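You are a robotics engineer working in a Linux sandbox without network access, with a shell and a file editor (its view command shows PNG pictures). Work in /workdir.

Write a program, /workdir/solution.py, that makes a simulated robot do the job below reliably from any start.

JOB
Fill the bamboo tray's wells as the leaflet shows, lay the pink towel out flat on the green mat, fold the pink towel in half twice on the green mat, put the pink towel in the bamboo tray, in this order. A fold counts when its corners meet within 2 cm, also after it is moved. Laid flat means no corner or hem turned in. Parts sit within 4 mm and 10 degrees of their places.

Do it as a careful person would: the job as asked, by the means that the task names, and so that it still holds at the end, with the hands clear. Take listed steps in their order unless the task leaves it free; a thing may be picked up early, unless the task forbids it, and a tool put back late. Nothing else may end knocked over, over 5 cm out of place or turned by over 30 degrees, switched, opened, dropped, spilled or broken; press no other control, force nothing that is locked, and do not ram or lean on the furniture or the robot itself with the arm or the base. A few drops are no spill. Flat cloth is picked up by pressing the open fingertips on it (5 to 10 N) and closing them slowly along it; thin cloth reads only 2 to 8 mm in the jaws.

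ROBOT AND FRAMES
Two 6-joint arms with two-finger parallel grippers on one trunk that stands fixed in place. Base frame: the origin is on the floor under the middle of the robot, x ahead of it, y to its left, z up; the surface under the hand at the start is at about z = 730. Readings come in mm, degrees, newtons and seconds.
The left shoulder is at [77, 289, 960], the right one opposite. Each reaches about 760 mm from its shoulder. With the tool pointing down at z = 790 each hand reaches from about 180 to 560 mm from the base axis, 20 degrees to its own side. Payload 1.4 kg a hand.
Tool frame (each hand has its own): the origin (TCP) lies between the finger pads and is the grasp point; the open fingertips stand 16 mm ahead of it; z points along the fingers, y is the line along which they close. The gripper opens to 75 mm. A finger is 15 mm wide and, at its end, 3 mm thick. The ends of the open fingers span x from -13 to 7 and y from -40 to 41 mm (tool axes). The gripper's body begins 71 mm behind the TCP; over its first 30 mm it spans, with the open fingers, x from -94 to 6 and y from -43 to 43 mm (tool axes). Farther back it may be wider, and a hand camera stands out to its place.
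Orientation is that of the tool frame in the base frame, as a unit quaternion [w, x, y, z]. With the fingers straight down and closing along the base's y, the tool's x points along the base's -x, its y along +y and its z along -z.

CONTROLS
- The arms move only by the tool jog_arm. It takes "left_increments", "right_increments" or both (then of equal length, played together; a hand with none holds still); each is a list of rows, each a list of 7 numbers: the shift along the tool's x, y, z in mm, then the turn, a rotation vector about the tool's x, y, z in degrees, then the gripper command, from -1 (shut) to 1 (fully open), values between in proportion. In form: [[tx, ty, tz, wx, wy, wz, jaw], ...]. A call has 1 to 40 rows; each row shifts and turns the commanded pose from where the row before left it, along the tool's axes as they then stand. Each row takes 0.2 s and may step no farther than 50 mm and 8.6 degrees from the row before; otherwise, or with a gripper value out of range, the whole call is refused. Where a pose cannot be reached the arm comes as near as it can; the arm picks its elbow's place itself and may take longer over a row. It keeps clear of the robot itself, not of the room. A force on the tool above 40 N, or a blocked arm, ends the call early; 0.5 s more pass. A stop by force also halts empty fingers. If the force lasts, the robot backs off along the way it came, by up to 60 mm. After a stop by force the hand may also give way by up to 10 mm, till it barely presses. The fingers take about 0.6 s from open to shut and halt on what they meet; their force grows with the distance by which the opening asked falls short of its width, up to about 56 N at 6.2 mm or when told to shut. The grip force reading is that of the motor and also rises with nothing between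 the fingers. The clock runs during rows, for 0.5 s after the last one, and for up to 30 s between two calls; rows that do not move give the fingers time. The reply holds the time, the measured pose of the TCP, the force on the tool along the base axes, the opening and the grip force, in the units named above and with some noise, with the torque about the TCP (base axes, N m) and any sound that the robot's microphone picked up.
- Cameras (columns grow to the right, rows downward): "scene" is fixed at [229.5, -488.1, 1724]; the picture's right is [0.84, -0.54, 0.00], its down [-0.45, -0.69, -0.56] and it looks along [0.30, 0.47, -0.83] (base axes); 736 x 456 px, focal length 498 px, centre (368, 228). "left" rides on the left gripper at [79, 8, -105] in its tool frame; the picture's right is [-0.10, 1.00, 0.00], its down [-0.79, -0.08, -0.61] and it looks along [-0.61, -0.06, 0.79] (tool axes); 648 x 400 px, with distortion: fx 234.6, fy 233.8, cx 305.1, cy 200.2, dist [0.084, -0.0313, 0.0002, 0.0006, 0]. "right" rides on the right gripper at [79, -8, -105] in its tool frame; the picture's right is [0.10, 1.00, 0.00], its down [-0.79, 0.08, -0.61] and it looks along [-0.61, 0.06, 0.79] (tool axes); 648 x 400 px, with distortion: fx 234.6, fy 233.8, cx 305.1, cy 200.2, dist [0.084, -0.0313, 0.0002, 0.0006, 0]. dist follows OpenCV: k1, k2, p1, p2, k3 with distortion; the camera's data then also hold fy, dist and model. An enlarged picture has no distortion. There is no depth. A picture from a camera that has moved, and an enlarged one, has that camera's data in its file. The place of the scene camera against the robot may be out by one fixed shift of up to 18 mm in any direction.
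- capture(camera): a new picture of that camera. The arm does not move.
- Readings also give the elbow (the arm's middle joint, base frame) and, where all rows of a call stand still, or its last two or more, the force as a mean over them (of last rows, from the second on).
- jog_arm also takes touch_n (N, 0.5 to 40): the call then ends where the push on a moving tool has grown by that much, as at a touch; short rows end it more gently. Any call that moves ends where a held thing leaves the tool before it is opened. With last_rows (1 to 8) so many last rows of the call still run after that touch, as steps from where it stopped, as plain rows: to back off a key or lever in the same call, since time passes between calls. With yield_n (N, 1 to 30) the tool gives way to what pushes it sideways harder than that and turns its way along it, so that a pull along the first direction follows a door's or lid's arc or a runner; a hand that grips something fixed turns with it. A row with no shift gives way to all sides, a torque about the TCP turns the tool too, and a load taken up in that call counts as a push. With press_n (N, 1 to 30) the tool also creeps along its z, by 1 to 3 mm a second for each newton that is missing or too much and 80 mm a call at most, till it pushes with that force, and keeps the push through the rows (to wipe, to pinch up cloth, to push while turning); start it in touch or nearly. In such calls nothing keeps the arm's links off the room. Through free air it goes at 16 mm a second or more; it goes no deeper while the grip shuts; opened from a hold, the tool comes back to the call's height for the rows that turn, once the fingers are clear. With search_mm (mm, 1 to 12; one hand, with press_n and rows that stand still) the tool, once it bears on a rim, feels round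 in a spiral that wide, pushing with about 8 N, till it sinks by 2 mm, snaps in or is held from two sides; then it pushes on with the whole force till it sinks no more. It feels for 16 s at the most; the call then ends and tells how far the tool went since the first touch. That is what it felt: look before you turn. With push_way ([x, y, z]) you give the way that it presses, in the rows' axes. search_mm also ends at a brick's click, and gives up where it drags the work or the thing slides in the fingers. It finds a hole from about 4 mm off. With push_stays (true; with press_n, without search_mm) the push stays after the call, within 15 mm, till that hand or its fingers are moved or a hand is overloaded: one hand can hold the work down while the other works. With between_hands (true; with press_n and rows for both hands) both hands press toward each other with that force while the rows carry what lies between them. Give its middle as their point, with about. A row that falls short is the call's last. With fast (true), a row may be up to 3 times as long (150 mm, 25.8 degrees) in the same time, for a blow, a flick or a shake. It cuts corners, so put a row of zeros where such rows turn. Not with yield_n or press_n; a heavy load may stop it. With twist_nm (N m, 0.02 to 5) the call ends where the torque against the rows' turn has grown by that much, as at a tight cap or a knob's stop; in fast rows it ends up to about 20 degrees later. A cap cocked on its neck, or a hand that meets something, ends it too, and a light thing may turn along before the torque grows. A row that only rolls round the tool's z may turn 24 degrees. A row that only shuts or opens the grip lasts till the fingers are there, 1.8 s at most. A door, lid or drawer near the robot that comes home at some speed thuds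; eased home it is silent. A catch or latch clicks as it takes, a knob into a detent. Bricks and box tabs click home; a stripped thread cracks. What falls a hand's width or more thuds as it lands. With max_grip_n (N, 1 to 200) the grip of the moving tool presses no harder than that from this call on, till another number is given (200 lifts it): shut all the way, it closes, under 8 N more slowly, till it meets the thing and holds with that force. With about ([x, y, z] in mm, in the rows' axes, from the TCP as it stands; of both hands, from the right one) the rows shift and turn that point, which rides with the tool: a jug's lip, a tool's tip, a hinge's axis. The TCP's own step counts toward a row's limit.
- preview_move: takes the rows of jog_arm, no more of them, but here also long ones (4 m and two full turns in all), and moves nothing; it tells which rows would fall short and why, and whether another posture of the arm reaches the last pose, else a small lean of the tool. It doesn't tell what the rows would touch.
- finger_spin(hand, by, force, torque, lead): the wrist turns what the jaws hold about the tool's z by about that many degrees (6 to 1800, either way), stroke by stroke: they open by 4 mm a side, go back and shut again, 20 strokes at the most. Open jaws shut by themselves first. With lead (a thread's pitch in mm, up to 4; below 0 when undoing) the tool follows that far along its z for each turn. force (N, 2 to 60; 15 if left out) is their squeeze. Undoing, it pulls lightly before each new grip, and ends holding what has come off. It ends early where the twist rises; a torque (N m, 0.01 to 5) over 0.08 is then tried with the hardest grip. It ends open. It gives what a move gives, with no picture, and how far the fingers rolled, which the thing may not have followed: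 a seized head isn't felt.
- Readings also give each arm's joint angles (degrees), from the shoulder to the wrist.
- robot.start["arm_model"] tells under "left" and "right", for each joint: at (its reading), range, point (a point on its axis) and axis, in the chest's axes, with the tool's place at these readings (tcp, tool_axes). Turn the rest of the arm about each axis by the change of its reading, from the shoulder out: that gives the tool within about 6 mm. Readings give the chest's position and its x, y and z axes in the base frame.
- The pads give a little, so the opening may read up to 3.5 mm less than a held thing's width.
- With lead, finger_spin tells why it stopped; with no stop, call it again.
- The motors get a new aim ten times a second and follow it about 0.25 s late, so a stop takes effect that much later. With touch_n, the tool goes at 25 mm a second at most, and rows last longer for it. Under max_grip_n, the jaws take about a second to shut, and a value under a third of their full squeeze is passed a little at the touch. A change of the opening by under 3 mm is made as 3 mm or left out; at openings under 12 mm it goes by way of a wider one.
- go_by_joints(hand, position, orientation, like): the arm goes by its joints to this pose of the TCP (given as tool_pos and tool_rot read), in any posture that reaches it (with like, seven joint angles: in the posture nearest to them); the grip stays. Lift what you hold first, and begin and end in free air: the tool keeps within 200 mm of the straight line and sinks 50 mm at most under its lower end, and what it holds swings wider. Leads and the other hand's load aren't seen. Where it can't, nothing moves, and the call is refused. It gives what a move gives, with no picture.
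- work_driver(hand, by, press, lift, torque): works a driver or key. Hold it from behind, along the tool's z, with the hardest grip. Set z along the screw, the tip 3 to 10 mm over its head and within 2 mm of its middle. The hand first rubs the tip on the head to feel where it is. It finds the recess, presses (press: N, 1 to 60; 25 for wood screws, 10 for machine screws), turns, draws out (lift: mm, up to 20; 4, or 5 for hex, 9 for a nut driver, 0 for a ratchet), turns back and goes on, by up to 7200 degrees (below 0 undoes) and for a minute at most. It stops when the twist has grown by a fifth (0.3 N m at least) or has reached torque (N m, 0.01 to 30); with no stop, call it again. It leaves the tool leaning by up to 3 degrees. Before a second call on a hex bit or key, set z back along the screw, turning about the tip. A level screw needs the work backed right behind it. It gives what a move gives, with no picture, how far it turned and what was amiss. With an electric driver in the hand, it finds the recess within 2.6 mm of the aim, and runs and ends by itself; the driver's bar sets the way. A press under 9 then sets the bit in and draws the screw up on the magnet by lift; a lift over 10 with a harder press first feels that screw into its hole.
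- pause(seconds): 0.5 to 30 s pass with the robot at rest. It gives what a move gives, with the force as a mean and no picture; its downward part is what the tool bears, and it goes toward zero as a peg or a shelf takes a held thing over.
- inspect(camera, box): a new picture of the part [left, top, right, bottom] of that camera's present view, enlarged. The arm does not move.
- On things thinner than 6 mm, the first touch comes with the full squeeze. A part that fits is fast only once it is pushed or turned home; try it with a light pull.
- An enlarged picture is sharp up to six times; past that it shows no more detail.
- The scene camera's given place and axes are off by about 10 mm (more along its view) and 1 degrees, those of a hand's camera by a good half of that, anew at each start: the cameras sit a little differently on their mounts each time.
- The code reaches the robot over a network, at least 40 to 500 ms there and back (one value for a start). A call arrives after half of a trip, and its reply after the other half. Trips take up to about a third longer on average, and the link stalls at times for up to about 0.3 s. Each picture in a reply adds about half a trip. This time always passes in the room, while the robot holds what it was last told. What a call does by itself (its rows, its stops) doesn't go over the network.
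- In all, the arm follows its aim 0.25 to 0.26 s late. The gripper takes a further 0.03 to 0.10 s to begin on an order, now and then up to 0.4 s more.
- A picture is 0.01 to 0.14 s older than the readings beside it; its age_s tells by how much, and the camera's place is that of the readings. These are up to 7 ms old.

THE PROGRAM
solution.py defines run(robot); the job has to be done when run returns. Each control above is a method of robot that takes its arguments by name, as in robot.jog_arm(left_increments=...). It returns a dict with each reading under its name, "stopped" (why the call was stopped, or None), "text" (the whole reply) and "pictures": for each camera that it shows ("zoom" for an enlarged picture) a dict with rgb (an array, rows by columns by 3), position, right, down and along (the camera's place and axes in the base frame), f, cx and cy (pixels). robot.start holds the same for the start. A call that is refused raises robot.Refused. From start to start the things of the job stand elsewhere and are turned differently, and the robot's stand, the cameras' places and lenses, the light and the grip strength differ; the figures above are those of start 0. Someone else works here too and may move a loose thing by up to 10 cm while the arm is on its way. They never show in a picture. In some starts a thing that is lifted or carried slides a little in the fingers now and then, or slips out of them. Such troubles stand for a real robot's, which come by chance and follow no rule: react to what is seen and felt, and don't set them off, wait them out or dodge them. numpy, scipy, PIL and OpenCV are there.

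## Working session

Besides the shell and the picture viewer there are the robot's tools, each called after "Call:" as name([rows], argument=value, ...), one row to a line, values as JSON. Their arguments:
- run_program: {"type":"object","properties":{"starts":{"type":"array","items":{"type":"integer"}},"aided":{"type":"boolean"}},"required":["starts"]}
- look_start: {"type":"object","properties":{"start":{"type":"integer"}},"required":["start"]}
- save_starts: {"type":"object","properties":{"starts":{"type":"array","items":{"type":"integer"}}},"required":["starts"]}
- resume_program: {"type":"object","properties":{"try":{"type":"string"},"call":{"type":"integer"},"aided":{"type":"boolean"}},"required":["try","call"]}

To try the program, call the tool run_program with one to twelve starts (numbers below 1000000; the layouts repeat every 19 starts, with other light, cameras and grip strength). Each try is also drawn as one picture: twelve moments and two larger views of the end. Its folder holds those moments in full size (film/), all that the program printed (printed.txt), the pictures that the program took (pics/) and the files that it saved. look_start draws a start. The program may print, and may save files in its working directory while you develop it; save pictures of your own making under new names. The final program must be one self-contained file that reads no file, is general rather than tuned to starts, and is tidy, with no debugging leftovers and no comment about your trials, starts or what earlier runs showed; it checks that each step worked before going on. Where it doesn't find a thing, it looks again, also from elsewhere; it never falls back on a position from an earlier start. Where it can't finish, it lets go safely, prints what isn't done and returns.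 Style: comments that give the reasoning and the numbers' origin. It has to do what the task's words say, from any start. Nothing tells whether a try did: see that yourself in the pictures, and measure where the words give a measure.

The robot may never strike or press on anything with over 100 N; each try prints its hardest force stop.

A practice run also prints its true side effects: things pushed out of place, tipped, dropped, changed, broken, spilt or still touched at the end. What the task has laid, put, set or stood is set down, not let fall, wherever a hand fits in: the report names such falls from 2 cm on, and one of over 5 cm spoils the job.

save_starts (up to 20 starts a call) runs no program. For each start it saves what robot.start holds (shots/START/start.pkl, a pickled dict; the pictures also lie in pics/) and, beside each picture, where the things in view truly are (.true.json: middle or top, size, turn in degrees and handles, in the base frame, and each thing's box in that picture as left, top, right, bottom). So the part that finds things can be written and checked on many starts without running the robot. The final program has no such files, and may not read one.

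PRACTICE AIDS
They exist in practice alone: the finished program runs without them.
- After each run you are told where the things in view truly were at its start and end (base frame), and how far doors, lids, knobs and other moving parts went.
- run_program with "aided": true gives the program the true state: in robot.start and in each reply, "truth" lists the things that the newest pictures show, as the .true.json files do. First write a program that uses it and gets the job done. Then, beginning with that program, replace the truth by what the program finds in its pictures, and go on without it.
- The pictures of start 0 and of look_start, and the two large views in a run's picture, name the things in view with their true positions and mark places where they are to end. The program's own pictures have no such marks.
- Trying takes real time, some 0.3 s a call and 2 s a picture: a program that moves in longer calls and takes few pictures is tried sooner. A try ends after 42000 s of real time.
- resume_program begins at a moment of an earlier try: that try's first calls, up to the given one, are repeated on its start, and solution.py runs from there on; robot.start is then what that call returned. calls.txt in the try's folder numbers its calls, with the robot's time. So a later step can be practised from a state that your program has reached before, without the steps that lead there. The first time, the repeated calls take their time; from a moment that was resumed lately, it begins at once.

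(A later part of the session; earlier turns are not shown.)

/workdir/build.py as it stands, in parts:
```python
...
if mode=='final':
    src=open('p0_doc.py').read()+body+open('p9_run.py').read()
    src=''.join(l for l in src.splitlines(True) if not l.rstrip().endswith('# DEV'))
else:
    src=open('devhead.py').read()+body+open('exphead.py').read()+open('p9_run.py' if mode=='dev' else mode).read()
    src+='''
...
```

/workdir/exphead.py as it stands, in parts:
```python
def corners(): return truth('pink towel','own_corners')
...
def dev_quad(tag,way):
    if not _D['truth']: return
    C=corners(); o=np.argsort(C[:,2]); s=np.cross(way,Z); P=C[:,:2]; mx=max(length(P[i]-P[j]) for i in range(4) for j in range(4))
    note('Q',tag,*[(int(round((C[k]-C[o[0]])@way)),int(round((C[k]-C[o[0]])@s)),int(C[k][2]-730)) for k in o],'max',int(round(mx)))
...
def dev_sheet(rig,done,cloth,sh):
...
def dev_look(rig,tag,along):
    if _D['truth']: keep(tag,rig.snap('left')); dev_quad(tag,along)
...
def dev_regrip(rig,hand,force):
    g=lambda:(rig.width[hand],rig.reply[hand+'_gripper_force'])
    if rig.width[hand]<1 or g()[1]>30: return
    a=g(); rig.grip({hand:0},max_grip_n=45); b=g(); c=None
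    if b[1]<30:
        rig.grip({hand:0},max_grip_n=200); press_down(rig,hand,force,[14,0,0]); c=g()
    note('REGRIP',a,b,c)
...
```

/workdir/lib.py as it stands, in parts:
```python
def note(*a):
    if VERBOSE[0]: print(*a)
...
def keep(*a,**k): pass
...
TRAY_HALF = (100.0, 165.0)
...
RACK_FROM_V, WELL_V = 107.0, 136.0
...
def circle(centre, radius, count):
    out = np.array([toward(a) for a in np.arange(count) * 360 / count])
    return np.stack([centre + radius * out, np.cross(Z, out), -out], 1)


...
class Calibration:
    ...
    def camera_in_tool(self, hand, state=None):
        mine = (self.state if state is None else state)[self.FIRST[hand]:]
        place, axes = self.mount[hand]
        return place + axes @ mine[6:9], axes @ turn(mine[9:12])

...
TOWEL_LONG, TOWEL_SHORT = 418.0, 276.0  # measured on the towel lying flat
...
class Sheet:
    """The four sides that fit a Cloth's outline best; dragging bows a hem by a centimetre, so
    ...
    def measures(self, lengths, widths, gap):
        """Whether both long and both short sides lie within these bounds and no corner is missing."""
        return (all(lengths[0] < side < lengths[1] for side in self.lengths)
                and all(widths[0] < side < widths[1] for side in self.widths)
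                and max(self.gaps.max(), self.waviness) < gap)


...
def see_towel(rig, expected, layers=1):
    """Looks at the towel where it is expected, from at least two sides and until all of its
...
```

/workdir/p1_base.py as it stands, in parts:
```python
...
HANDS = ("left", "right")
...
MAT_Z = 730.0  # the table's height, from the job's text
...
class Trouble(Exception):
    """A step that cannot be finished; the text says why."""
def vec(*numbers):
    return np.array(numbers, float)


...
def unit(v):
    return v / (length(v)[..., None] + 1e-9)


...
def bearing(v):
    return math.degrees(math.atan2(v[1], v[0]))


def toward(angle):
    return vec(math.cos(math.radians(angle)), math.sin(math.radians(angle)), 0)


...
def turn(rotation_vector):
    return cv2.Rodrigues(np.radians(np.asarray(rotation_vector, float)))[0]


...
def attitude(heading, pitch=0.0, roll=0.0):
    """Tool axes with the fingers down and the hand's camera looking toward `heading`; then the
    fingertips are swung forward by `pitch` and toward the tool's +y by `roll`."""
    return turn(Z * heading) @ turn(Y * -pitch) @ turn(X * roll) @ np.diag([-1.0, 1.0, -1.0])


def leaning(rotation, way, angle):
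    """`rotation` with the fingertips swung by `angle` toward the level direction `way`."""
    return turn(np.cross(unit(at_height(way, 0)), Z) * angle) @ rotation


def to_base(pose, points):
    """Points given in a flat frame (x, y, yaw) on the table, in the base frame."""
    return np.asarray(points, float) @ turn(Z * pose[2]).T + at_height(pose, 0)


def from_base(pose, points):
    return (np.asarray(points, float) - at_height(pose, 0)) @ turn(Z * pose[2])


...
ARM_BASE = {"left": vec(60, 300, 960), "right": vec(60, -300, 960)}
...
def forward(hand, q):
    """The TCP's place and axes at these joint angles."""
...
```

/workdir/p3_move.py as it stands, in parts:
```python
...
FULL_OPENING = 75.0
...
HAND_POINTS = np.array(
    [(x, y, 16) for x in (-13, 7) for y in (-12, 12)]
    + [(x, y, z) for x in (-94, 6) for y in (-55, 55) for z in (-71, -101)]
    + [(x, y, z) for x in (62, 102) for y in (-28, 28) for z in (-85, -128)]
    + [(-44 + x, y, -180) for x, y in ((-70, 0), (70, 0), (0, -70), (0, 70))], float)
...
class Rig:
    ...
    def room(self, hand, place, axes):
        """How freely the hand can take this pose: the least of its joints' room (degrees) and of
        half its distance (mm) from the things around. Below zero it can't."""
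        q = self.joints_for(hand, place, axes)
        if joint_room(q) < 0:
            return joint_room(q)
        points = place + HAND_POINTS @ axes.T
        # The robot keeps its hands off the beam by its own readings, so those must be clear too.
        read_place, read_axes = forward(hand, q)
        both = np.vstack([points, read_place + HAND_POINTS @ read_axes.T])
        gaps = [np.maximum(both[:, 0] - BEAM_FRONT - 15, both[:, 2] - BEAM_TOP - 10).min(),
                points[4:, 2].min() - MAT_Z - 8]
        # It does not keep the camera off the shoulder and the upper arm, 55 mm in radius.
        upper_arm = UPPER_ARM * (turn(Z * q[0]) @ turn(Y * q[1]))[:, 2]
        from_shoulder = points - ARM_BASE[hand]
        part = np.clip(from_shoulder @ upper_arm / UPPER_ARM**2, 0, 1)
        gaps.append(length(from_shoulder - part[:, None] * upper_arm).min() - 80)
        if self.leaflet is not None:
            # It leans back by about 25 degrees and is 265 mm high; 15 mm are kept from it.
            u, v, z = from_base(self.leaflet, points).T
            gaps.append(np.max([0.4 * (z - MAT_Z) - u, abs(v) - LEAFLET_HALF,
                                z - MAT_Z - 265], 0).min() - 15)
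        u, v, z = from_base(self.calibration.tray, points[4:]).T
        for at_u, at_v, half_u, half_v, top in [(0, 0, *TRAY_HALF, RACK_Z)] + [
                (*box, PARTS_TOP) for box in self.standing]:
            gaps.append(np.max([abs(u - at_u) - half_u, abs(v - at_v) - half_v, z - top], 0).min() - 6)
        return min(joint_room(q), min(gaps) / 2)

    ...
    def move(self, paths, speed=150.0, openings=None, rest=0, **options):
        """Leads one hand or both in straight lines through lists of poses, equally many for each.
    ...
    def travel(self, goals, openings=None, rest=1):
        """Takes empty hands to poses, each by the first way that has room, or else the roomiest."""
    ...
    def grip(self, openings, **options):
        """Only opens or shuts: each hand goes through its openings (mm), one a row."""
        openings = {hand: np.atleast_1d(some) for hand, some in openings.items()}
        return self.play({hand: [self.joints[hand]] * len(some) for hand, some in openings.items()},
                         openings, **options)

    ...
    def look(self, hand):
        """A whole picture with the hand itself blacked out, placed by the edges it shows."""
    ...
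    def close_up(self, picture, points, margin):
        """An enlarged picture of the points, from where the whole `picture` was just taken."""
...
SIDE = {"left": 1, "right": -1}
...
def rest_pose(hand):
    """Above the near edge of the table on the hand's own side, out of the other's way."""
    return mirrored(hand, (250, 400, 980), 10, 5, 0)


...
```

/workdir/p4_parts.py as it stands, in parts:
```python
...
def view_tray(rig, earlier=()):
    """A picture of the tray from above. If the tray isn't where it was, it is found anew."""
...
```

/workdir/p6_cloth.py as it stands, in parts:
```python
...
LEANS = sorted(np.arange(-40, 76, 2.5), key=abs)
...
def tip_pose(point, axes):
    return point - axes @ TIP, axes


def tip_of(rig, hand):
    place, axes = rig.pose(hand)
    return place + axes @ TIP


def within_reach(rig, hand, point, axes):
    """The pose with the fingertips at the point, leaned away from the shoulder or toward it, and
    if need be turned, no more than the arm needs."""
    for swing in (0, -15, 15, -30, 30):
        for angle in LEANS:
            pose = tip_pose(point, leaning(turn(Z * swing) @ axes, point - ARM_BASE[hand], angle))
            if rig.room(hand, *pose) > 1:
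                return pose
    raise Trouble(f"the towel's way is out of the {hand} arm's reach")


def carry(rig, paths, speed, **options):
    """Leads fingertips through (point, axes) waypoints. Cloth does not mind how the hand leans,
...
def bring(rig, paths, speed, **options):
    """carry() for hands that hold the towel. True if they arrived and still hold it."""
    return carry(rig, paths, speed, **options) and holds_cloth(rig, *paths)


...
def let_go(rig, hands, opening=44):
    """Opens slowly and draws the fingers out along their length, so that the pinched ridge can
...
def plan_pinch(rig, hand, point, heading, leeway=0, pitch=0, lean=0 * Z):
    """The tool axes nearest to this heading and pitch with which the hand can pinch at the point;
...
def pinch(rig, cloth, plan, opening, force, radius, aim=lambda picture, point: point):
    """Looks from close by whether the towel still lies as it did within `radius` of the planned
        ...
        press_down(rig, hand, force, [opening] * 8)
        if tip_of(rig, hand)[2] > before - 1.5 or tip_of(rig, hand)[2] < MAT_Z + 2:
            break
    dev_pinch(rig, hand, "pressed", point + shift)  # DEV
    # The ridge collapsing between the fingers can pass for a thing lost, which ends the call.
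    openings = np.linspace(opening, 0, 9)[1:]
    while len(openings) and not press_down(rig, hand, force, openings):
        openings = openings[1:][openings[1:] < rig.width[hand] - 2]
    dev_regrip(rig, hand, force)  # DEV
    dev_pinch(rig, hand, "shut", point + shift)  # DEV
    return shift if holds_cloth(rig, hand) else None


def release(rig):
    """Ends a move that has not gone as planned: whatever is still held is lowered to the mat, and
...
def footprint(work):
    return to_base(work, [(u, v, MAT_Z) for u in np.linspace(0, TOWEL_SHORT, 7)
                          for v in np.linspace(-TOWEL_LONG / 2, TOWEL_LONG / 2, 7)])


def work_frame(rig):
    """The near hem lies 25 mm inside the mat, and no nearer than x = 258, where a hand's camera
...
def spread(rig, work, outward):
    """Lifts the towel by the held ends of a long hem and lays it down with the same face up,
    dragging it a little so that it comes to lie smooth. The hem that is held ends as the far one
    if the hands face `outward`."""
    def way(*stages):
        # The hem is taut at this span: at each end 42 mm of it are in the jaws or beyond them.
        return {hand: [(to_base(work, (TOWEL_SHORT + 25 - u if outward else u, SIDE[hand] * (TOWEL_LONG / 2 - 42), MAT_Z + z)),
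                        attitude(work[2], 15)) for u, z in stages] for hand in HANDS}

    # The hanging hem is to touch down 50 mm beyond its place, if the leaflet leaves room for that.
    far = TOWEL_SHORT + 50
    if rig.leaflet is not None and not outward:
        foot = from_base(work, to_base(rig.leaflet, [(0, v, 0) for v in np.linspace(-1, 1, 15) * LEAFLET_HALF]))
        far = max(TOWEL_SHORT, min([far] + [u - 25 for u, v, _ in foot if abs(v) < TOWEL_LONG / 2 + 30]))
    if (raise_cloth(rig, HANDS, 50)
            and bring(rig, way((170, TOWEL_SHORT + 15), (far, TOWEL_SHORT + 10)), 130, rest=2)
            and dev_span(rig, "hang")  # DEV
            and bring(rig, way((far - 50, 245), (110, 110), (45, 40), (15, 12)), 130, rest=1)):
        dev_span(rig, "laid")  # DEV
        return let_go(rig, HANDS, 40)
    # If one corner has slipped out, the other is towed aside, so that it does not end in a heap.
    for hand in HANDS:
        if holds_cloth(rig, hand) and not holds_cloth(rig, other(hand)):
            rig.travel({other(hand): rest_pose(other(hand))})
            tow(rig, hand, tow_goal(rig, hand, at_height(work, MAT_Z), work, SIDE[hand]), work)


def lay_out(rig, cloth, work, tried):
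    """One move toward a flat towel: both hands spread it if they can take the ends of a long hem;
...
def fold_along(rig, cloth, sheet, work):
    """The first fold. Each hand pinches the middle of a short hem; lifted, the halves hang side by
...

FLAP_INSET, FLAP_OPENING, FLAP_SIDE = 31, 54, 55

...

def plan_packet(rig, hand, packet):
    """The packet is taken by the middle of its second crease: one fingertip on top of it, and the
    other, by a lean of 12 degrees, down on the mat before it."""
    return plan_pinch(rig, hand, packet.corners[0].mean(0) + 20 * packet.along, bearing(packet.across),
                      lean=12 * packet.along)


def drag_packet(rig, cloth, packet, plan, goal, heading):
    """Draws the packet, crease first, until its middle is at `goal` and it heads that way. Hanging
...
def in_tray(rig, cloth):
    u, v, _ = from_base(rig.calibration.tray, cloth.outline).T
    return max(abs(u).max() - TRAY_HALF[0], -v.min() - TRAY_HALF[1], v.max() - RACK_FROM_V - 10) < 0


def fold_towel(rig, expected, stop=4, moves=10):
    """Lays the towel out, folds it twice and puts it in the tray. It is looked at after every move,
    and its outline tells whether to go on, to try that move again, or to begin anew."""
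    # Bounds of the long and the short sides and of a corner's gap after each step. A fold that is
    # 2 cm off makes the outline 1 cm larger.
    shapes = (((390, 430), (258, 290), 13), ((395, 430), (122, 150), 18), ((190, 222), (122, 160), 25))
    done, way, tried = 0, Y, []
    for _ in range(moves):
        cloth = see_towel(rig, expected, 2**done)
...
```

View /workdir/v/a.png

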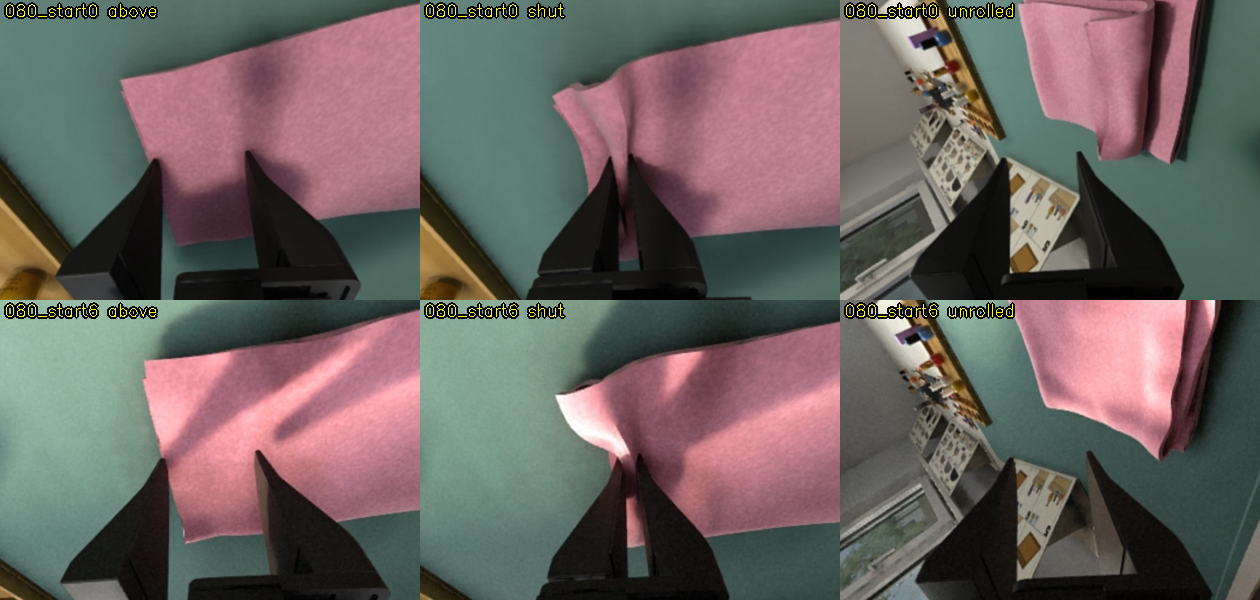

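```bash
cd /workdir && python - <<'E'
import re
s=open('p3_move.py').read()
s=s.replace('''        # The robot keeps its hands off the beam by its own readings, so those must be clear too.
        read_place, read_axes = forward(hand, q)
        both = np.vstack([points, read_place + HAND_POINTS @ read_axes.T])
''','''        # The robot keeps its hands off the beam by its own readings, and 11 mm farther than here.
        read_place, read_axes = forward(hand, q)
        both = np.vstack([points, read_place + HAND_POINTS @ read_axes.T - 11 * X])
''')
open('p3_move.py','w').write(s)
s=open('p6_cloth.py').read()
s=s.replace('''    for swing in (0, -15, 15, -30, 30):
        for angle in LEANS:
            pose = tip_pose(point, leaning(turn(Z * swing) @ axes, point - ARM_BASE[hand], angle))
            if rig.room(hand, *pose) > 1:
                return pose
    raise Trouble(f"the towel's way is out of the {hand} arm's reach")
''','''    best = -3, None  # the joints' limits and the margins allow for that much
    for swing, angle in itertools.product((0, -15, 15, -30, 30), LEANS):
        pose = tip_pose(point, leaning(turn(Z * swing) @ axes, point - ARM_BASE[hand], angle))
        best = max(best, (rig.room(hand, *pose), pose), key=lambda option: option[0])
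        if best[0] > 1:
            break
    if best[1] is None:
        note("unreachable", hand, point, bearing(-axes[:, 0]))  # DEV
        raise Trouble(f"the towel's way is out of the {hand} arm's reach")
    return best[1]
''')
s=s.replace('    dev_regrip(rig, hand, force)  # DEV\n','')
s=s.replace('''                        attitude(work[2], 15)) for u, z in stages] for hand in HANDS}''','''                        attitude(work[2], 15, SIDE[hand] * roll)) for u, z, roll in stages] for hand in HANDS}''')
s=s.replace("way((170, TOWEL_SHORT + 15), (far, TOWEL_SHORT + 10))","way((170, TOWEL_SHORT + 35, 0), (far, TOWEL_SHORT + 20, 0))")
s=s.replace("way((far - 50, 245), (110, 110), (45, 40), (15, 12))","way((far - 50, 245, 0), (110, 110, 0), (45, 42, 12), (15, 16, 18))")
old=s[s.index('FLAP_INSET, FLAP_OPENING'):s.index('def plan_packet')]
new='''FLAP_INSET, FLAP_OPENING, FLAP_SIDE = 30, 54, 55


def fold_across(rig, cloth, strip):
    """The second fold. The left hand pinches a ridge across both layers at the strip's right end
    and turns that end over onto the left one. False if it cannot reach."""
    # The strip is a little bowed, so each end is reckoned from its own hem.
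    hems = unit(strip.corners[:, 1] - strip.corners[:, 0])
    alongs, (start, goal) = np.cross(Z, hems), strip.corners[:, 0] + FLAP_SIDE * hems
    plan = plan_pinch(rig, "left", start + FLAP_INSET * alongs[0], bearing(hems[0]))
    if plan.cost == math.inf:
        return False
    rig.travel({"right": rest_pose("right")})
    shift = pinch(rig, cloth, plan, FLAP_OPENING, 10, 200)
    if shift is None:
        return True
    # Let go, the ridge and the flap beyond it unroll by their length less 9 mm that slipped under
    # the fingertips. The more the hand has leaned over, the less the two layers part in doing so:
    # 13 mm at 55 degrees, which is all that the gripper's body allows at the table. The ridge has
    # also drawn the corners 8 mm toward the jaws.
    start = plan.point + shift
    goal = goal + shift - (FLAP_INSET + FLAP_OPENING / 2 - 9) * alongs[1] - 8 * hems[1]

    def way(*stages):
        return {"left": [(start + part * (goal - start) + z * Z,
                          leaning(attitude(bearing(hem)), np.cross(hem, Z), lean))
                         for part, z, lean in stages for hem in [hems[0] + part * (hems[1] - hems[0])]]}

    if (bring(rig, {"left": [(start + 12 * alongs[0] + 35 * Z, plan.axes)]}, 70)
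            and bring(rig, way((0.2, 88, 16), (0.45, 110, 38), (0.75, 82, 55), (0.9, 49, 55)), 100)
            and bring(rig, way((1, 23, 55)), 60, rest=1)):
        note("W", rig.width["left"], tip_of(rig, "left") - goal); dev_quad("down", strip.along)  # DEV
        let_go(rig, ["left"])
        dev_look(rig, "unrolled", strip.along)  # DEV
        comb(rig, strip.corners[1, 0] + shift + 40 * hems[1], alongs[1])
        dev_views(rig, strip.corners[1, 0] + shift, alongs[1])  # DEV
    return True


def comb(rig, end, along):
    """Passes the shut fingers just above the packet's top and up over its hems. That turns out a
    flap that has stayed turned in, and does not touch one that lies flat."""
    axes = leaning(attitude(bearing(along) - 90), along, 15)
    rig.grip({"left": 0})
    carry(rig, {"left": [(end - 120 * along + z * Z, axes) for z in (95, 45)]}, 130)
    carry(rig, {"left": [(end + step * along + z * Z, axes)
                         for step, z in ((-105, 29), (-62, 29), (-38, 42), (-10, 56), (0, 100))]}, 60)


'''
s=s.replace(old,new)
old=s[s.index('def fold_towel'):]
new='''def put_away(rig, cloth, packet, work):
    """Takes the packet into the tray, or else within reach of the hand that can. Gives where its
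    middle is then and the way from its crease to its hems."""
    plan, tray = plan_packet(rig, "right", packet), rig.calibration.tray
    goal, heading = to_base(tray, (0, -22, MAT_Z)), tray[2] + 90
    if plan.cost == math.inf:
        plan, goal, heading = plan_packet(rig, "left", packet), vec(work[0] + 80, 210, MAT_Z), -90
    if plan.cost == math.inf:
        raise Trouble("no hand can reach the folded towel")
    if drag_packet(rig, cloth, packet, plan, goal, heading):
        return goal, -toward(heading)
    return packet.middle, packet.along


def fold_towel(rig, expected, stop=4, moves=12):
    """Lays the towel out, folds it twice and puts it in the tray. It is looked at after every move,
    and its outline tells whether to go on, to try that move again, or to begin anew."""
    # Bounds of the long and the short sides and of a corner's gap after each step. A fold that is
    # 2 cm off makes the outline 1 cm larger.
    shapes = (((390, 430), (258, 290), 13), ((395, 430), (122, 156), 18), ((185, 240), (122, 175), 30))
    done, way, tried = 0, Y, []
    for hand in HANDS:  # told only to shut, the jaws often halt on the ridge with a fifth of that
        rig.grip({hand: FULL_OPENING}, max_grip_n=50)
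    for _ in range(moves):
        cloth = see_towel(rig, expected, 2**min(done, 2))
        sheet, work = Sheet(cloth, way), work_frame(rig)
        dev_sheet(rig, done, cloth, sheet)  # DEV
        if done == 3:
            view_tray(rig)
            if in_tray(rig, cloth):
                return
        if done < 3 and sheet.measures(*shapes[done]):
            done += 1
        elif done and not sheet.measures(*shapes[done - 1]):
            done = 0
        if done >= stop: return  # DEV
        expected, way = footprint(work), Y
        try:
            if done == 3:
                middle, way = put_away(rig, cloth, sheet, work)
                expected = circle(middle, 130, 12)[:, 0]
            elif done == 2 and fold_across(rig, cloth, sheet):
                expected = circle(sheet.middle + 100 * sheet.along, 130, 12)[:, 0]
            elif done == 1 and fold_along(rig, cloth, sheet, work):
                expected = expected[:28] + 45 * toward(work[2])
            else:
                done = 0
                lay_out(rig, cloth, work, tried)
        except Trouble as trouble:  # the next look shows what has come of it
            note("TROUBLE", trouble)  # DEV
            pass
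        release(rig)
    raise Trouble("the towel does not come to lie as it should")
'''
s=s.replace(old,new)
s=s.replace('''    u, v, _ = from_base(rig.calibration.tray, cloth.outline).T
    return max(abs(u).max() - TRAY_HALF[0], -v.min() - TRAY_HALF[1], v.max() - RACK_FROM_V - 10) < 0''','''    u, v, _ = from_base(rig.calibration.tray, cloth.outline).T
    note("INTRAY", u.min(), u.max(), v.min(), v.max())  # DEV
    return max(abs(u).max() - TRAY_HALF[0], -v.min() - TRAY_HALF[1], v.max() - RACK_FROM_V - 10) < 20''')
open('p6_cloth.py','w').write(s)
s=open('p9_run.py').read()
s=s.replace('''        for hand in HANDS:
            rig.grip({hand: FULL_OPENING}, max_grip_n=200)
''','')
open('p9_run.py','w').write(s)
open('exphead.py','a').write('''
def dev_views(rig,corner,along):
    if not _D['truth']: return
    dev_quad('combed',along); across=np.cross(along,Z)
    for tag,d,dist,pitch,up in (('A',along-0.45*across,270,0,70),('B',-along+0.6*across,190,15,55),('C',across-0.3*along,170,10,60)):
        d=unit(d); A=attitude(bearing(d),pitch); m=rig.calibration.camera_in_tool('left')[0]
        P=corner-dist*d-A@m; P[2]=MAT_Z+up+16
        if rig.room('left',P,A)<1: note('noview',tag); continue
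        rig.travel({'left':(P+40*Z,A)},{'left':75},rest=0); rig.move({'left':[(P,A)]},rest=2)
        p=rig.look('left'); keep('v'+tag,p)
        pts=[corner+a*along+b*across+z*Z for a in(-70,35) for b in(-35,70) for z in(0,35)]
        keep('z'+tag,rig.close_up(p,pts,2)); rig.shift({'left':60*Z},200)
''')
E
grep -n 'def view_tray' -A22 p4_parts.py; grep -n 'def unit' -A4 p1_base.py; python build.py dev
```

```text
173:def view_tray(rig, earlier=()):
174-    """A picture of the tray from above. If the tray isn't where it was, it is found anew."""
175-    calibration = rig.calibration
176-    for _ in range(3):
177-        corners = to_base(calibration.tray, [(u, v, PARTS_TOP) for u in (-110, 0, 110)
178-                                             for v in (-150, 0, 165)])
179-        pictures = [look_over(rig, corners, earlier)]
180-        if shows_tray(pictures[0]):
181-            return pictures[0]
182-        pictures.append(look_over(rig, corners, [*earlier, *pictures]))
183-        refit_tray(rig, pictures)
184-    raise Trouble("the tray cannot be made out")
185-
186-
187-def find_parts(rig, seated, views):
188-    """The feet of all five parts; those in `seated` are in their wells. At least so many views
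189-    are taken, and more until every other part has been seen."""
190-    calibration, pictures = rig.calibration, []
191-    for _ in range(4):
192-        pictures.append(view_tray(rig, pictures))
193-        spots = [(well_of(calibration, number), 1) if number in seated
194-                 else spot_part(calibration, pictures, part, at_height(calibration.tray, 0), 260)
195-                 for number, part in enumerate(PARTS)]
32:def unit(v):
33-    return v / (length(v)[..., None] + 1e-9)
34-
35-
36-def at_height(point, z):
```

Call:
run_program(starts=[3,7,14,17,8,1], aided=true)

```text
start 3: the program ran to its end; ended at 584 s after 319 calls; force stops 0; side effects: none; picture: runs/082_start3/film.png
truly, at the start (base frame, mm): base coat bottle middle [485.0, -405.0, 772.0], turned -90.0 degrees; colour coat bottle middle [420.0, -355.0, 772.0], turned -90.0 degrees; gloss coat bottle middle [355.0, -305.0, 772.0], turned -90.0 degrees; nail oil bottle middle [490.0, -305.0, 772.0], turned -90.0 degrees; sanding block middle [350.0, -403.0, 772.0], turned -90.0 degrees; pink towel middle [564.0, 188.0, 754.0], its own corners [[634.0, 271.0, 733.0], [517.0, 205.0, 734.0], [454.0, 159.0, 733.0], [714.0, 190.0, 733.0]], 27% lying open; green mat top [560.0, -35.0, 730.0], turned 90.0 degrees; bamboo tray top [423.0, -355.0, 735.0], turned -90.0 degrees; swatch stick middle [524.0, -568.0, 748.0], turned 89.0 degrees; bamboo tray middle [450.0, -355.0, 743.0], turned -90.0 degrees; swatch stick middle [558.0, -568.0, 748.0], turned 90.0 degrees; swatch stick middle [591.0, -568.0, 748.0], turned 91.0 degrees
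truly, at the end (base frame, mm): base coat bottle middle [587.0, -278.0, 775.0], turned -90.0 degrees; colour coat bottle middle [587.0, -317.0, 775.0], turned -90.0 degrees; gloss coat bottle middle [586.0, -357.0, 775.0], turned -89.0 degrees; nail oil bottle middle [587.0, -397.0, 775.0], turned -90.0 degrees; sanding block middle [586.0, -435.0, 775.0], turned -90.0 degrees; pink towel middle [456.0, -377.0, 749.0], its own corners [[368.0, -454.0, 755.0], [347.0, -446.0, 757.0], [366.0, -447.0, 765.0], [370.0, -447.0, 744.0]], 25% lying open; green mat top [560.0, -35.0, 730.0], turned 90.0 degrees; bamboo tray top [424.0, -355.0, 735.0], turned -90.0 degrees; bamboo tray middle [450.0, -355.0, 743.0], turned -90.0 degrees; swatch stick middle [524.0, -568.0, 748.0], turned 89.0 degrees; swatch stick middle [558.0, -568.0, 748.0], turned 90.0 degrees; swatch stick middle [591.0, -568.0, 748.0], turned 91.0 degrees
The job is done.

start 7: the program ran to its end; ended at 529 s after 308 calls; force stops 0; side effects: none; picture: runs/082_start7/film.png
truly, at the start (base frame, mm): base coat bottle middle [501.0, -246.0, 772.0], turned -76.0 degrees; colour coat bottle middle [426.0, -213.0, 772.0], turned -76.0 degrees; gloss coat bottle middle [351.0, -181.0, 772.0], turned -76.0 degrees; nail oil bottle middle [481.0, -148.0, 772.0], turned -76.0 degrees; sanding block middle [370.0, -277.0, 772.0], turned -76.0 degrees; pink towel middle [501.0, 299.0, 754.0], its own corners [[580.0, 365.0, 733.0], [453.0, 321.0, 733.0], [381.0, 274.0, 733.0], [647.0, 277.0, 737.0]], 26% lying open; green mat top [560.0, 65.0, 730.0], turned 90.0 degrees; bamboo tray top [429.0, -213.0, 735.0], turned -76.0 degrees; swatch stick middle [524.0, -468.0,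 748.0], turned 89.0 degrees; swatch stick middle [558.0, -468.0, 748.0], turned 90.0 degrees; swatch stick middle [591.0, -468.0, 748.0], turned 91.0 degrees; bamboo tray middle [455.0, -206.0, 743.0], turned -76.0 degrees; stick rest middle [610.0, -470.0, 737.0], turned -90.0 degrees; swatch stick middle [629.0, -468.0, 748.0], turned 89.0 degrees; fan stand middle [575.0, -685.0, 762.0], turned -90.0 degrees
truly, at the end (base frame, mm): base coat bottle middle [568.0, -97.0, 775.0], turned -76.0 degrees; colour coat bottle middle [579.0, -135.0, 775.0], turned -76.0 degrees; gloss coat bottle middle [588.0, -175.0, 775.0], turned -76.0 degrees; nail oil bottle middle [598.0, -212.0, 775.0], turned -76.0 degrees; sanding block middle [606.0, -249.0, 775.0], turned -75.0 degrees; pink towel middle [448.0, -222.0, 749.0], its own corners [[385.0, -315.0, 743.0], [359.0, -309.0, 755.0], [372.0, -309.0, 756.0], [368.0, -307.0, 738.0]], 24% lying open; green mat top [560.0, 65.0, 730.0], turned 90.0 degrees; bamboo tray top [430.0, -213.0, 735.0], turned -76.0 degrees; swatch stick middle [524.0, -468.0, 748.0], turned 89.0 degrees; swatch stick middle [558.0, -468.0, 748.0], turned 90.0 degrees; bamboo tray middle [455.0, -206.0, 743.0], turned -76.0 degrees; swatch stick middle [591.0, -468.0, 748.0], turned 91.0 degrees; stick rest middle [610.0, -470.0, 737.0], turned -90.0 degrees; swatch stick middle [629.0, -468.0, 748.0], turned 89.0 degrees
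The job is done.

start 14: the program ran to its end; ended at 632 s after 344 calls; force stops 0; side effects: none; picture: runs/082_start14/film.png
truly, at the start (base frame, mm): base coat bottle middle [435.0, -205.0, 772.0], turned -90.0 degrees; colour coat bottle middle [370.0, -155.0, 772.0], turned -90.0 degrees; gloss coat bottle middle [305.0, -105.0, 772.0], turned -90.0 degrees; nail oil bottle middle [440.0, -105.0, 772.0], turned -90.0 degrees; sanding block middle [300.0, -203.0, 772.0], turned -90.0 degrees; pink towel middle [471.0, 362.0, 754.0], its own corners [[526.0, 454.0, 733.0], [417.0, 374.0, 733.0], [367.0, 295.0, 733.0], [621.0, 390.0, 733.0]], 28% lying open; green mat top [510.0, 165.0, 730.0], turned 90.0 degrees; bamboo tray top [373.0, -155.0, 735.0], turned -90.0 degrees; swatch stick middle [474.0, -368.0, 748.0], turned 89.0 degrees; swatch stick middle [508.0, -368.0, 748.0], turned 90.0 degrees; swatch stick middle [541.0, -368.0, 748.0], turned 91.0 degrees; stick rest middle [560.0, -370.0, 737.0], turned -90.0 degrees; swatch stick middle [579.0, -368.0, 748.0], turned 89.0 degrees; fan stand middle [525.0, -585.0, 762.0], turned -90.0 degrees; bamboo tray middle [400.0, -155.0, 743.0], turned -90.0 degrees; swatch stick middle [613.0, -368.0, 748.0], turned 90.0 degrees
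truly, at the end (base frame, mm): base coat bottle middle [537.0, -77.0, 775.0], turned -90.0 degrees; colour coat bottle middle [536.0, -118.0, 775.0], turned -90.0 degrees; gloss coat bottle middle [537.0, -157.0, 775.0], turned -90.0 degrees; nail oil bottle middle [535.0, -197.0, 775.0], turned -89.0 degrees; sanding block middle [536.0, -236.0, 775.0], turned -90.0 degrees; pink towel middle [394.0, -170.0, 749.0], its own corners [[293.0, -233.0, 743.0], [286.0, -226.0, 754.0], [302.0, -230.0, 758.0], [294.0, -227.0, 738.0]], 24% lying open; green mat top [510.0, 165.0, 730.0], turned 90.0 degrees; bamboo tray top [374.0, -155.0, 735.0], turned -90.0 degrees; swatch stick middle [474.0, -368.0, 748.0], turned 89.0 degrees; swatch stick middle [508.0, -368.0, 748.0], turned 90.0 degrees; swatch stick middle [541.0, -368.0, 748.0], turned 91.0 degrees; bamboo tray middle [400.0, -155.0, 743.0], turned -90.0 degrees; stick rest middle [560.0, -370.0, 737.0], turned -90.0 degrees; swatch stick middle [579.0, -368.0, 748.0], turned 89.0 degrees; fan stand middle [525.0, -585.0, 762.0], turned -90.0 degrees; swatch stick middle [613.0, -368.0, 748.0], turned 90.0 degrees
The job is done.

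start 17: the program ran to its end; ended at 635 s after 375 calls; force stops 0; side effects: none; picture: runs/082_start17/film.png
truly, at the start (base frame, mm): base coat bottle middle [485.0, -355.0, 772.0], turned -90.0 degrees; colour coat bottle middle [420.0, -305.0, 772.0], turned -90.0 degrees; gloss coat bottle middle [355.0, -255.0, 772.0], turned -90.0 degrees; nail oil bottle middle [490.0, -255.0, 772.0], turned -90.0 degrees; sanding block middle [350.0, -353.0, 772.0], turned -90.0 degrees; pink towel middle [507.0, 227.0, 752.0], its own corners [[587.0, 304.0, 733.0], [468.0, 242.0, 732.0], [396.0, 168.0, 733.0], [655.0, 241.0, 733.0]], 28% lying open; green mat top [560.0, 15.0, 730.0], turned 90.0 degrees; bamboo tray top [423.0, -305.0, 735.0], turned -90.0 degrees; swatch stick middle [524.0, -518.0, 748.0], turned 89.0 degrees; bamboo tray middle [450.0, -305.0, 743.0], turned -90.0 degrees; swatch stick middle [558.0, -518.0, 748.0], turned 90.0 degrees; swatch stick middle [591.0, -518.0, 748.0], turned 91.0 degrees; stick rest middle [610.0, -520.0, 737.0], turned -90.0 degrees; swatch stick middle [629.0, -518.0, 748.0], turned 89.0 degrees
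truly, at the end (base frame, mm): base coat bottle middle [586.0, -227.0, 775.0], turned -90.0 degrees; colour coat bottle middle [585.0, -268.0, 775.0], turned -89.0 degrees; gloss coat bottle middle [585.0, -308.0, 775.0], turned -90.0 degrees; nail oil bottle middle [585.0, -346.0, 775.0], turned -89.0 degrees; sanding block middle [586.0, -386.0, 775.0], turned -90.0 degrees; pink towel middle [437.0, -325.0, 751.0], its own corners [[348.0, -397.0, 743.0], [328.0, -391.0, 745.0], [344.0, -392.0, 758.0], [348.0, -390.0, 738.0]], 23% lying open; green mat top [560.0, 15.0, 730.0], turned 90.0 degrees; bamboo tray top [423.0, -307.0, 735.0], turned -90.0 degrees; bamboo tray middle [450.0, -307.0, 743.0], turned -90.0 degrees; swatch stick middle [524.0, -518.0, 748.0], turned 89.0 degrees; swatch stick middle [558.0, -518.0, 748.0], turned 90.0 degrees; swatch stick middle [591.0, -518.0, 748.0], turned 91.0 degrees
The job is done.

start 8: the program ran to its end; ended at 780 s after 371 calls; force stops 0; side effects: none; picture: runs/082_start8/film.png
truly, at the start (base frame, mm): base coat bottle middle [435.0, -128.0, 772.0], turned 161.0 degrees; colour coat bottle middle [504.0, -83.0, 772.0], turned 161.0 degrees; gloss coat bottle middle [572.0, -37.0, 772.0], turned 161.0 degrees; nail oil bottle middle [528.0, -165.0, 772.0], turned 161.0 degrees; sanding block middle [481.0, -1.0, 772.0], turned 161.0 degrees; pink towel middle [535.0, 327.0, 752.0], its own corners [[610.0, 407.0, 733.0], [486.0, 353.0, 734.0], [418.0, 314.0, 733.0], [691.0, 312.0, 734.0]], 29% lying open; green mat top [560.0, 115.0, 730.0], turned 90.0 degrees; bamboo tray top [503.0, -86.0, 735.0], turned 161.0 degrees; swatch stick middle [524.0, -418.0, 748.0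], turned 89.0 degrees; swatch stick middle [558.0, -418.0, 748.0], turned 90.0 degrees; swatch stick middle [591.0, -418.0, 748.0], turned 91.0 degrees; stick rest middle [610.0, -420.0, 737.0], turned -90.0 degrees; swatch stick middle [629.0, -418.0, 748.0], turned 89.0 degrees; bamboo tray middle [494.0, -111.0, 743.0], turned 161.0 degrees; fan stand middle [575.0, -635.0, 762.0], turned -90.0 degrees; swatch stick middle [663.0, -418.0, 748.0], turned 90.0 degrees
truly, at the end (base frame, mm): base coat bottle middle [525.0, -265.0, 775.0], turned 161.0 degrees; colour coat bottle middle [485.0, -252.0, 775.0], turned 160.0 degrees; gloss coat bottle middle [447.0, -239.0, 775.0], turned 160.0 degrees; nail oil bottle middle [411.0, -225.0, 775.0], turned 161.0 degrees; sanding block middle [374.0, -214.0, 775.0], turned 161.0 degrees; pink towel middle [497.0, -98.0, 748.0], its own corners [[464.0, 13.0, 744.0], [475.0, 20.0, 751.0], [469.0, 7.0, 756.0], [470.0, 21.0, 738.0]], 26% lying open; green mat top [560.0, 115.0, 730.0], turned 90.0 degrees; bamboo tray top [503.0, -86.0, 735.0], turned 161.0 degrees; swatch stick middle [524.0, -418.0, 748.0], turned 89.0 degrees; swatch stick middle [558.0, -418.0, 748.0], turned 90.0 degrees; swatch stick middle [591.0, -418.0, 748.0], turned 91.0 degrees; bamboo tray middle [494.0, -111.0, 743.0], turned 161.0 degrees; stick rest middle [610.0, -420.0, 737.0], turned -90.0 degrees; swatch stick middle [629.0, -418.0, 748.0], turned 89.0 degrees
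The job is done.

start 1: the program ran to its end; ended at 742 s after 395 calls; force stops 0; side effects: none; picture: runs/082_start1/film.png
truly, at the start (base frame, mm): base coat bottle middle [385.0, -205.0, 772.0], turned -90.0 degrees; colour coat bottle middle [320.0, -155.0, 772.0], turned -90.0 degrees; gloss coat bottle middle [255.0, -105.0, 772.0], turned -90.0 degrees; nail oil bottle middle [390.0, -105.0, 772.0], turned -90.0 degrees; sanding block middle [250.0, -203.0, 772.0], turned -90.0 degrees; pink towel middle [406.0, 389.0, 754.0], its own corners [[463.0, 477.0, 733.0], [353.0, 400.0, 733.0], [303.0, 321.0, 733.0], [552.0, 417.0, 733.0]], 27% lying open; green mat top [460.0, 165.0, 730.0], turned 90.0 degrees; bamboo tray top [323.0, -155.0, 735.0], turned -90.0 degrees; bamboo tray middle [350.0, -155.0, 743.0], turned -90.0 degrees; swatch stick middle [424.0, -368.0, 748.0], turned 89.0 degrees; swatch stick middle [458.0, -368.0, 748.0], turned 90.0 degrees; leaflet middle [697.0, 117.0, 863.0], turned -89.0 degrees; swatch stick middle [491.0, -368.0, 748.0], turned 91.0 degrees
truly, at the end (base frame, mm): base coat bottle middle [487.0, -77.0, 775.0], turned -90.0 degrees; colour coat bottle middle [486.0, -118.0, 775.0], turned -90.0 degrees; gloss coat bottle middle [486.0, -157.0, 775.0], turned -90.0 degrees; nail oil bottle middle [486.0, -198.0, 775.0], turned -88.0 degrees; sanding block middle [486.0, -236.0, 775.0], turned -90.0 degrees; pink towel middle [340.0, -175.0, 749.0], its own corners [[246.0, -255.0, 756.0], [251.0, -251.0, 769.0], [265.0, -249.0, 767.0], [237.0, -237.0, 742.0]], 24% lying open; green mat top [460.0, 165.0, 730.0], turned 90.0 degrees; bamboo tray top [324.0, -155.0, 735.0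], turned -90.0 degrees; swatch stick middle [424.0, -368.0, 748.0], turned 89.0 degrees; swatch stick middle [458.0, -368.0, 748.0], turned 90.0 degrees; swatch stick middle [491.0, -368.0, 748.0], turned 91.0 degrees; stick rest middle [510.0, -370.0, 737.0], turned -90.0 degrees; swatch stick middle [529.0, -368.0, 748.0], turned 89.0 degrees; bamboo tray middle [350.0, -155.0, 743.0], turned -90.0 degrees; fan stand middle [475.0, -585.0, 762.0], turned -90.0 degrees; swatch stick middle [563.0, -368.0, 748.0], turned 90.0 degrees
The job is done.
```

```bash
cd /workdir; ./last 6 'F1| Q |SHEET|INTRAY|TROUBLE|Trouble:|Error|noview|unreach|real time' 135 | sed 's/ gaps / g/; s/ area / /'
```

```text
== 082_start1
#170 260s SHEET 0 31 L [209. 234.] W [116.  28.] g[10.  8. 15. 13.] wav 35.2 mid [416. 402.] dir 10
#190 301s SHEET 0 59 L [250. 396.] W [205. 238.] g[ 7. 10. 17. 11.] wav 26.0 mid [360. 184.] dir 54
#219 361s SHEET 0 109 L [415. 366.] W [261. 278.] g[16.  5.  1.  6.] wav 16.3 mid [423. 171.] dir 90
#248 428s SHEET 0 115 L [419. 408.] W [272. 282.] g[15.  3.  3. 10.] wav 8.7 mid [419. 177.] dir 90
#278 493s SHEET 0 115 L [419. 396.] W [275. 278.] g[ 2. 14.  3.  7.] wav 15.7 mid [416. 172.] dir 89
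#310 561s SHEET 0 113 L [401. 420.] W [271. 273.] g[2. 6. 6. 3.] wav 3.4 mid [396. 172.] dir 91
#342 623s SHEET 1 61 L [412. 416.] W [140. 145.] g[0. 4. 1. 1.] wav 2.6 mid [375. 165.] dir 88
#342 623s F1 -2 -19
#342 623s F1 0 -12
#354 649s Q down (0, 0, 3) (-3, -18, 6) (-54, -9, 42) (-66, 3, 42) max 67
#358 655s Q unrolled (0, 0, 3) (-3, -19, 5) (-1, -14, 20) (-10, -5, 21) max 19
#361 666s Q combed (0, 0, 3) (-3, -19, 5) (-2, -14, 20) (-10, -5, 21) max 19
#361 666s noview A
#366 674s noview C
#370 682s SHEET 2 31 L [212. 205.] W [146. 147.] g[8. 7. 7. 0.] wav 3.3 mid [366. 278.] dir 87
#370 682s Q seen (0, 0, 3) (-3, -19, 5) (-2, -14, 20) (-10, -4, 21) max 19
#385 721s Q set down (0, 0, 11) (-8, -19, 26) (-28, -13, 37) (-14, -15, 41) max 31
#392 734s SHEET 3 28 L [227. 182.] W [140. 137.] g[15.  3. 15.  4.] wav 11.2 mid [ 333. -174.] dir -169
#392 734s Q seen (0, 0, 12) (-5, -19, 26) (-25, -17, 37) (-11, -16, 39) max 30
#394 737s INTRAY -69.7 98.1 -112.2 103.8
#395 742s real time 2093.6
== 082_start14
#170 245s SHEET 0 32 L [206. 246.] W [125.  54.] g[ 7.  0. 15. 13.] wav 32.2 mid [514. 346.] dir 5
#189 279s SHEET 0 62 L [261. 396.] W [200. 243.] g[ 7. 14. 12. 14.] wav 20.5 mid [391. 146.] dir 44
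#230 369s SHEET 0 114 L [405. 405.] W [265. 274.] g[16.  2.  1.  7.] wav 13.4 mid [421. 150.] dir 85
#260 438s SHEET 0 115 L [419. 397.] W [278. 278.] g[13.  7.  2.  8.] wav 10.1 mid [415. 153.] dir 86
#291 510s SHEET 1 58 L [407. 410.] W [140. 141.] g[1. 3. 2. 4.] wav 14.3 mid [377. 151.] dir 87
#291 510s F1 1 -7
#291 510s F1 6 -6
#303 534s Q down (0, 0, 3) (1, -7, 8) (-76, 10, 27) (-67, 5, 31) max 78
#307 544s Q unrolled (0, 0, 3) (0, -8, 8) (20, 0, 16) (5, 3, 20) max 22
#310 555s Q combed (0, 0, 3) (-1, -8, 8) (20, 0, 16) (5, 3, 20) max 22
#310 555s noview A
#315 562s noview C
#319 568s SHEET 2 30 L [220. 205.] W [140. 144.] g[ 9.  2. 10.  3.] wav 9.8 mid [365. 262.] dir 84
#319 568s Q seen (0, 0, 3) (-1, -8, 8) (20, -1, 16) (5, 2, 20) max 22
#334 606s Q set down (0, 0, 8) (0, -6, 14) (8, 1, 24) (-8, -3, 34) max 16
#341 625s SHEET 3 27 L [224. 171.] W [142. 145.] g[14.  4. 19.  1.] wav 15.9 mid [ 390. -186.] dir -179
#341 625s Q seen (0, 0, 8) (1, -6, 13) (8, 1, 24) (-8, -3, 28) max 16
#343 628s INTRAY -71.1 90.0 -113.0 100.8
#344 632s real time 1854.8
== 082_start17
#169 206s SHEET 0 33 L [261. 261.] W [34. 20.] g[21.  4. 11.  7.] wav 31.0 mid [542. 199.] dir 28
#193 271s SHEET 0 69 L [214. 409.] W [243. 229.] g[ 9.  1.  3. 16.] wav 30.8 mid [387.  35.] dir 48
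#227 334s SHEET 0 72 L [247. 400.] W [212. 231.] g[ 2.  1.  3. 16.] wav 29.3 mid [392.  30.] dir 49
#258 399s SHEET 0 114 L [415. 401.] W [281. 278.] g[ 2. 13.  1.  7.] wav 6.4 mid [441. 155.] dir 91
#287 464s SHEET 0 114 L [400. 414.] W [279. 277.] g[4. 6. 5. 5.] wav 2.9 mid [425. 155.] dir 92
#320 528s SHEET 1 59 L [413. 410.] W [138. 140.] g[1. 3. 0. 2.] wav 4.0 mid [411. 147.] dir 91
#320 528s F1 -1 -9
#320 528s F1 2 -8
#334 553s Q down (0, 0, 3) (-2, -9, 8) (-60, 8, 25) (-62, 6, 36) max 62
#338 558s Q unrolled (0, 0, 3) (24, -1, 7) (-1, -9, 8) (6, 3, 23) max 26
#341 567s Q combed (0, 0, 3) (24, -2, 7) (-1, -9, 8) (6, 3, 23) max 26
#341 567s noview A
#346 574s noview C
#350 581s SHEET 2 30 L [222. 204.] W [141. 141.] g[10.  3.  8.  3.] wav 5.8 mid [392. 250.] dir 89
#350 581s Q seen (0, 0, 3) (24, -2, 7) (-1, -9, 8) (6, 3, 23) max 26
#365 618s Q set down (0, 0, 8) (-1, -7, 13) (19, 0, 13) (3, -2, 27) max 21
#372 630s SHEET 3 27 L [238. 177.] W [136. 139.] g[16.  8. 19.  3.] wav 16.0 mid [ 452. -316.] dir -170
#372 630s Q seen (0, 0, 8) (1, -7, 13) (20, 2, 15) (4, -1, 28) max 21
#374 633s INTRAY -66.7 93.3 -122.2 101.2
#375 635s real time 1776.1
== 082_start3
#173 250s SHEET 0 32 L [215. 235.] W [69. 80.] g[ 1. 15.  1.  9.] wav 30.6 mid [575. 161.] dir 21
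#192 298s SHEET 0 62 L [238. 397.] W [225. 245.] g[ 3.  1. 11.  5.] wav 31.7 mid [403.  19.] dir 39
#232 392s SHEET 0 114 L [415. 407.] W [278. 274.] g[2. 4. 1. 8.] wav 4.8 mid [436. 155.] dir 85
#266 464s SHEET 1 59 L [409. 409.] W [141. 142.] g[1. 4. 1. 1.] wav 9.0 mid [409. 145.] dir 89
#266 464s F1 1 -9
#266 464s F1 4 -7
#278 490s Q down (0, 0, 3) (0, -9, 8) (-71, 4, 27) (-60, -3, 35) max 72
#282 495s Q unrolled (0, 0, 3) (23, 1, 7) (-1, -9, 8) (6, 0, 22) max 26
#285 505s Q combed (0, 0, 3) (23, 0, 7) (-1, -9, 8) (6, 0, 22) max 26
#285 505s noview A
#290 513s noview C
#294 521s SHEET 2 29 L [207. 202.] W [139. 141.] g[2. 3. 8. 1.] wav 6.2 mid [391. 259.] dir 85
#294 521s Q seen (0, 0, 3) (23, -1, 7) (-2, -9, 8) (6, 0, 22) max 26
#309 562s Q set down (0, 0, 14) (2, -7, 25) (23, 2, 27) (3, 0, 35) max 23
#316 577s SHEET 3 29 L [232. 198.] W [133. 144.] g[12.  1. 18.  1.] wav 11.5 mid [ 453. -377.] dir -172
#316 577s Q seen (0, 0, 14) (3, -7, 25) (23, 4, 27) (4, 1, 35) max 23
#318 581s INTRAY -67.4 98.9 -103.1 122.5
#319 584s real time 1547.1
== 082_start7
#174 242s SHEET 0 30 L [250. 207.] W [71. 41.] g[13. 11. 17.  6.] wav 31.5 mid [530. 264.] dir 12
#193 277s SHEET 0 66 L [252. 397.] W [208. 235.] g[ 1. 13.  3. 14.] wav 23.2 mid [408. 131.] dir 42
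#223 342s SHEET 0 114 L [409. 408.] W [269. 276.] g[11.  3.  1.  6.] wav 9.5 mid [437. 145.] dir 87
#255 408s SHEET 1 60 L [410. 416.] W [142. 143.] g[4. 7. 1. 2.] wav 3.3 mid [397. 154.] dir 88
#255 408s F1 -6 7
#255 408s F1 2 -11
#267 433s Q down (0, 0, 3) (1, -11, 7) (-57, 9, 36) (-39, 0, 45) max 61
#271 443s Q unrolled (0, 0, 3) (1, -11, 7) (27, 1, 16) (12, 3, 21) max 29
#274 454s Q combed (0, 0, 3) (1, -11, 7) (27, 1, 16) (12, 3, 21) max 29
#274 454s noview A
#279 461s noview C
#283 469s SHEET 2 30 L [224. 204.] W [140. 143.] g[ 8.  3. 10.  0.] wav 7.1 mid [385. 261.] dir 87
#283 469s Q seen (0, 0, 3) (0, -11, 7) (27, 0, 16) (12, 2, 21) max 29
#298 508s Q set down (0, 0, 8) (-15, -12, 13) (8, 0, 25) (-4, -3, 26) max 27
#305 522s SHEET 3 27 L [225. 178.] W [136. 144.] g[ 6.  2. 17.  3.] wav 11.6 mid [ 444. -220.] dir -160
#305 522s Q seen (0, 0, 8) (-13, -13, 13) (9, 1, 25) (-3, -3, 26) max 27
#307 527s INTRAY -67.4 90.5 -120.1 97.7
#308 529s real time 1290.3
== 082_start8
#178 297s SHEET 0 35 L [155. 276.] W [148. 146.] g[ 1. 19.  5.  3.] wav 23.3 mid [551. 335.] dir 2
#197 346s SHEET 0 64 L [202. 403.] W [253. 232.] g[ 6. 10. 10. 11.] wav 22.2 mid [418. 174.] dir 41
#228 421s SHEET 0 115 L [409. 413.] W [264. 275.] g[12.  3.  1.  7.] wav 14.8 mid [446. 288.] dir 91
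#260 507s SHEET 0 112 L [391. 420.] W [275. 278.] g[8. 4. 3. 2.] wav 3.3 mid [419. 321.] dir 87
#291 586s SHEET 1 58 L [414. 410.] W [147. 148.] g[2. 1. 1. 9.] wav 4.0 mid [406. 299.] dir 89
#291 586s F1 -1 -6
#291 586s F1 -2 -7
#305 616s Q down (0, 0, 3) (0, -7, 8) (-66, 9, 28) (-61, 3, 34) max 68
#309 623s Q unrolled (0, 0, 3) (0, -7, 8) (10, 3, 16) (-6, 4, 21) max 16
#312 634s Q combed (0, 0, 3) (0, -7, 8) (10, 3, 16) (-6, 4, 21) max 16
#322 655s noview C
#326 664s SHEET 2 30 L [219. 204.] W [141. 144.] g[10.  2.  9.  3.] wav 4.4 mid [389. 402.] dir 87
#326 664s Q seen (0, 0, 3) (0, -7, 8) (10, 2, 16) (-6, 4, 21) max 16
#338 697s Q set down (0, 0, 3) (-1, -7, 8) (9, 1, 16) (-6, 2, 21) max 15
#345 715s SHEET 3 29 L [213. 193.] W [141. 145.] g[ 8.  1. 11.  2.] wav 4.2 mid [372. 208.] dir 88
#345 715s Q seen (0, 0, 3) (0, -7, 8) (10, 2, 16) (-5, 2, 21) max 15
#347 720s INTRAY 123.0 313.5 -372.7 -142.9
#361 755s Q set down (0, 0, 8) (-10, -3, 14) (1, 5, 21) (-15, 4, 26) max 15
#368 770s SHEET 3 30 L [211. 200.] W [144. 147.] g[ 6.  3.  9. 10.] wav 6.7 mid [508. -93.] dir 70
#368 770s Q seen (0, 0, 8) (-10, -3, 14) (1, 5, 21) (-13, 4, 26) max 14
#370 774s INTRAY -87.4 69.8 -121.9 91.4
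#371 780s real time 2131.4
```

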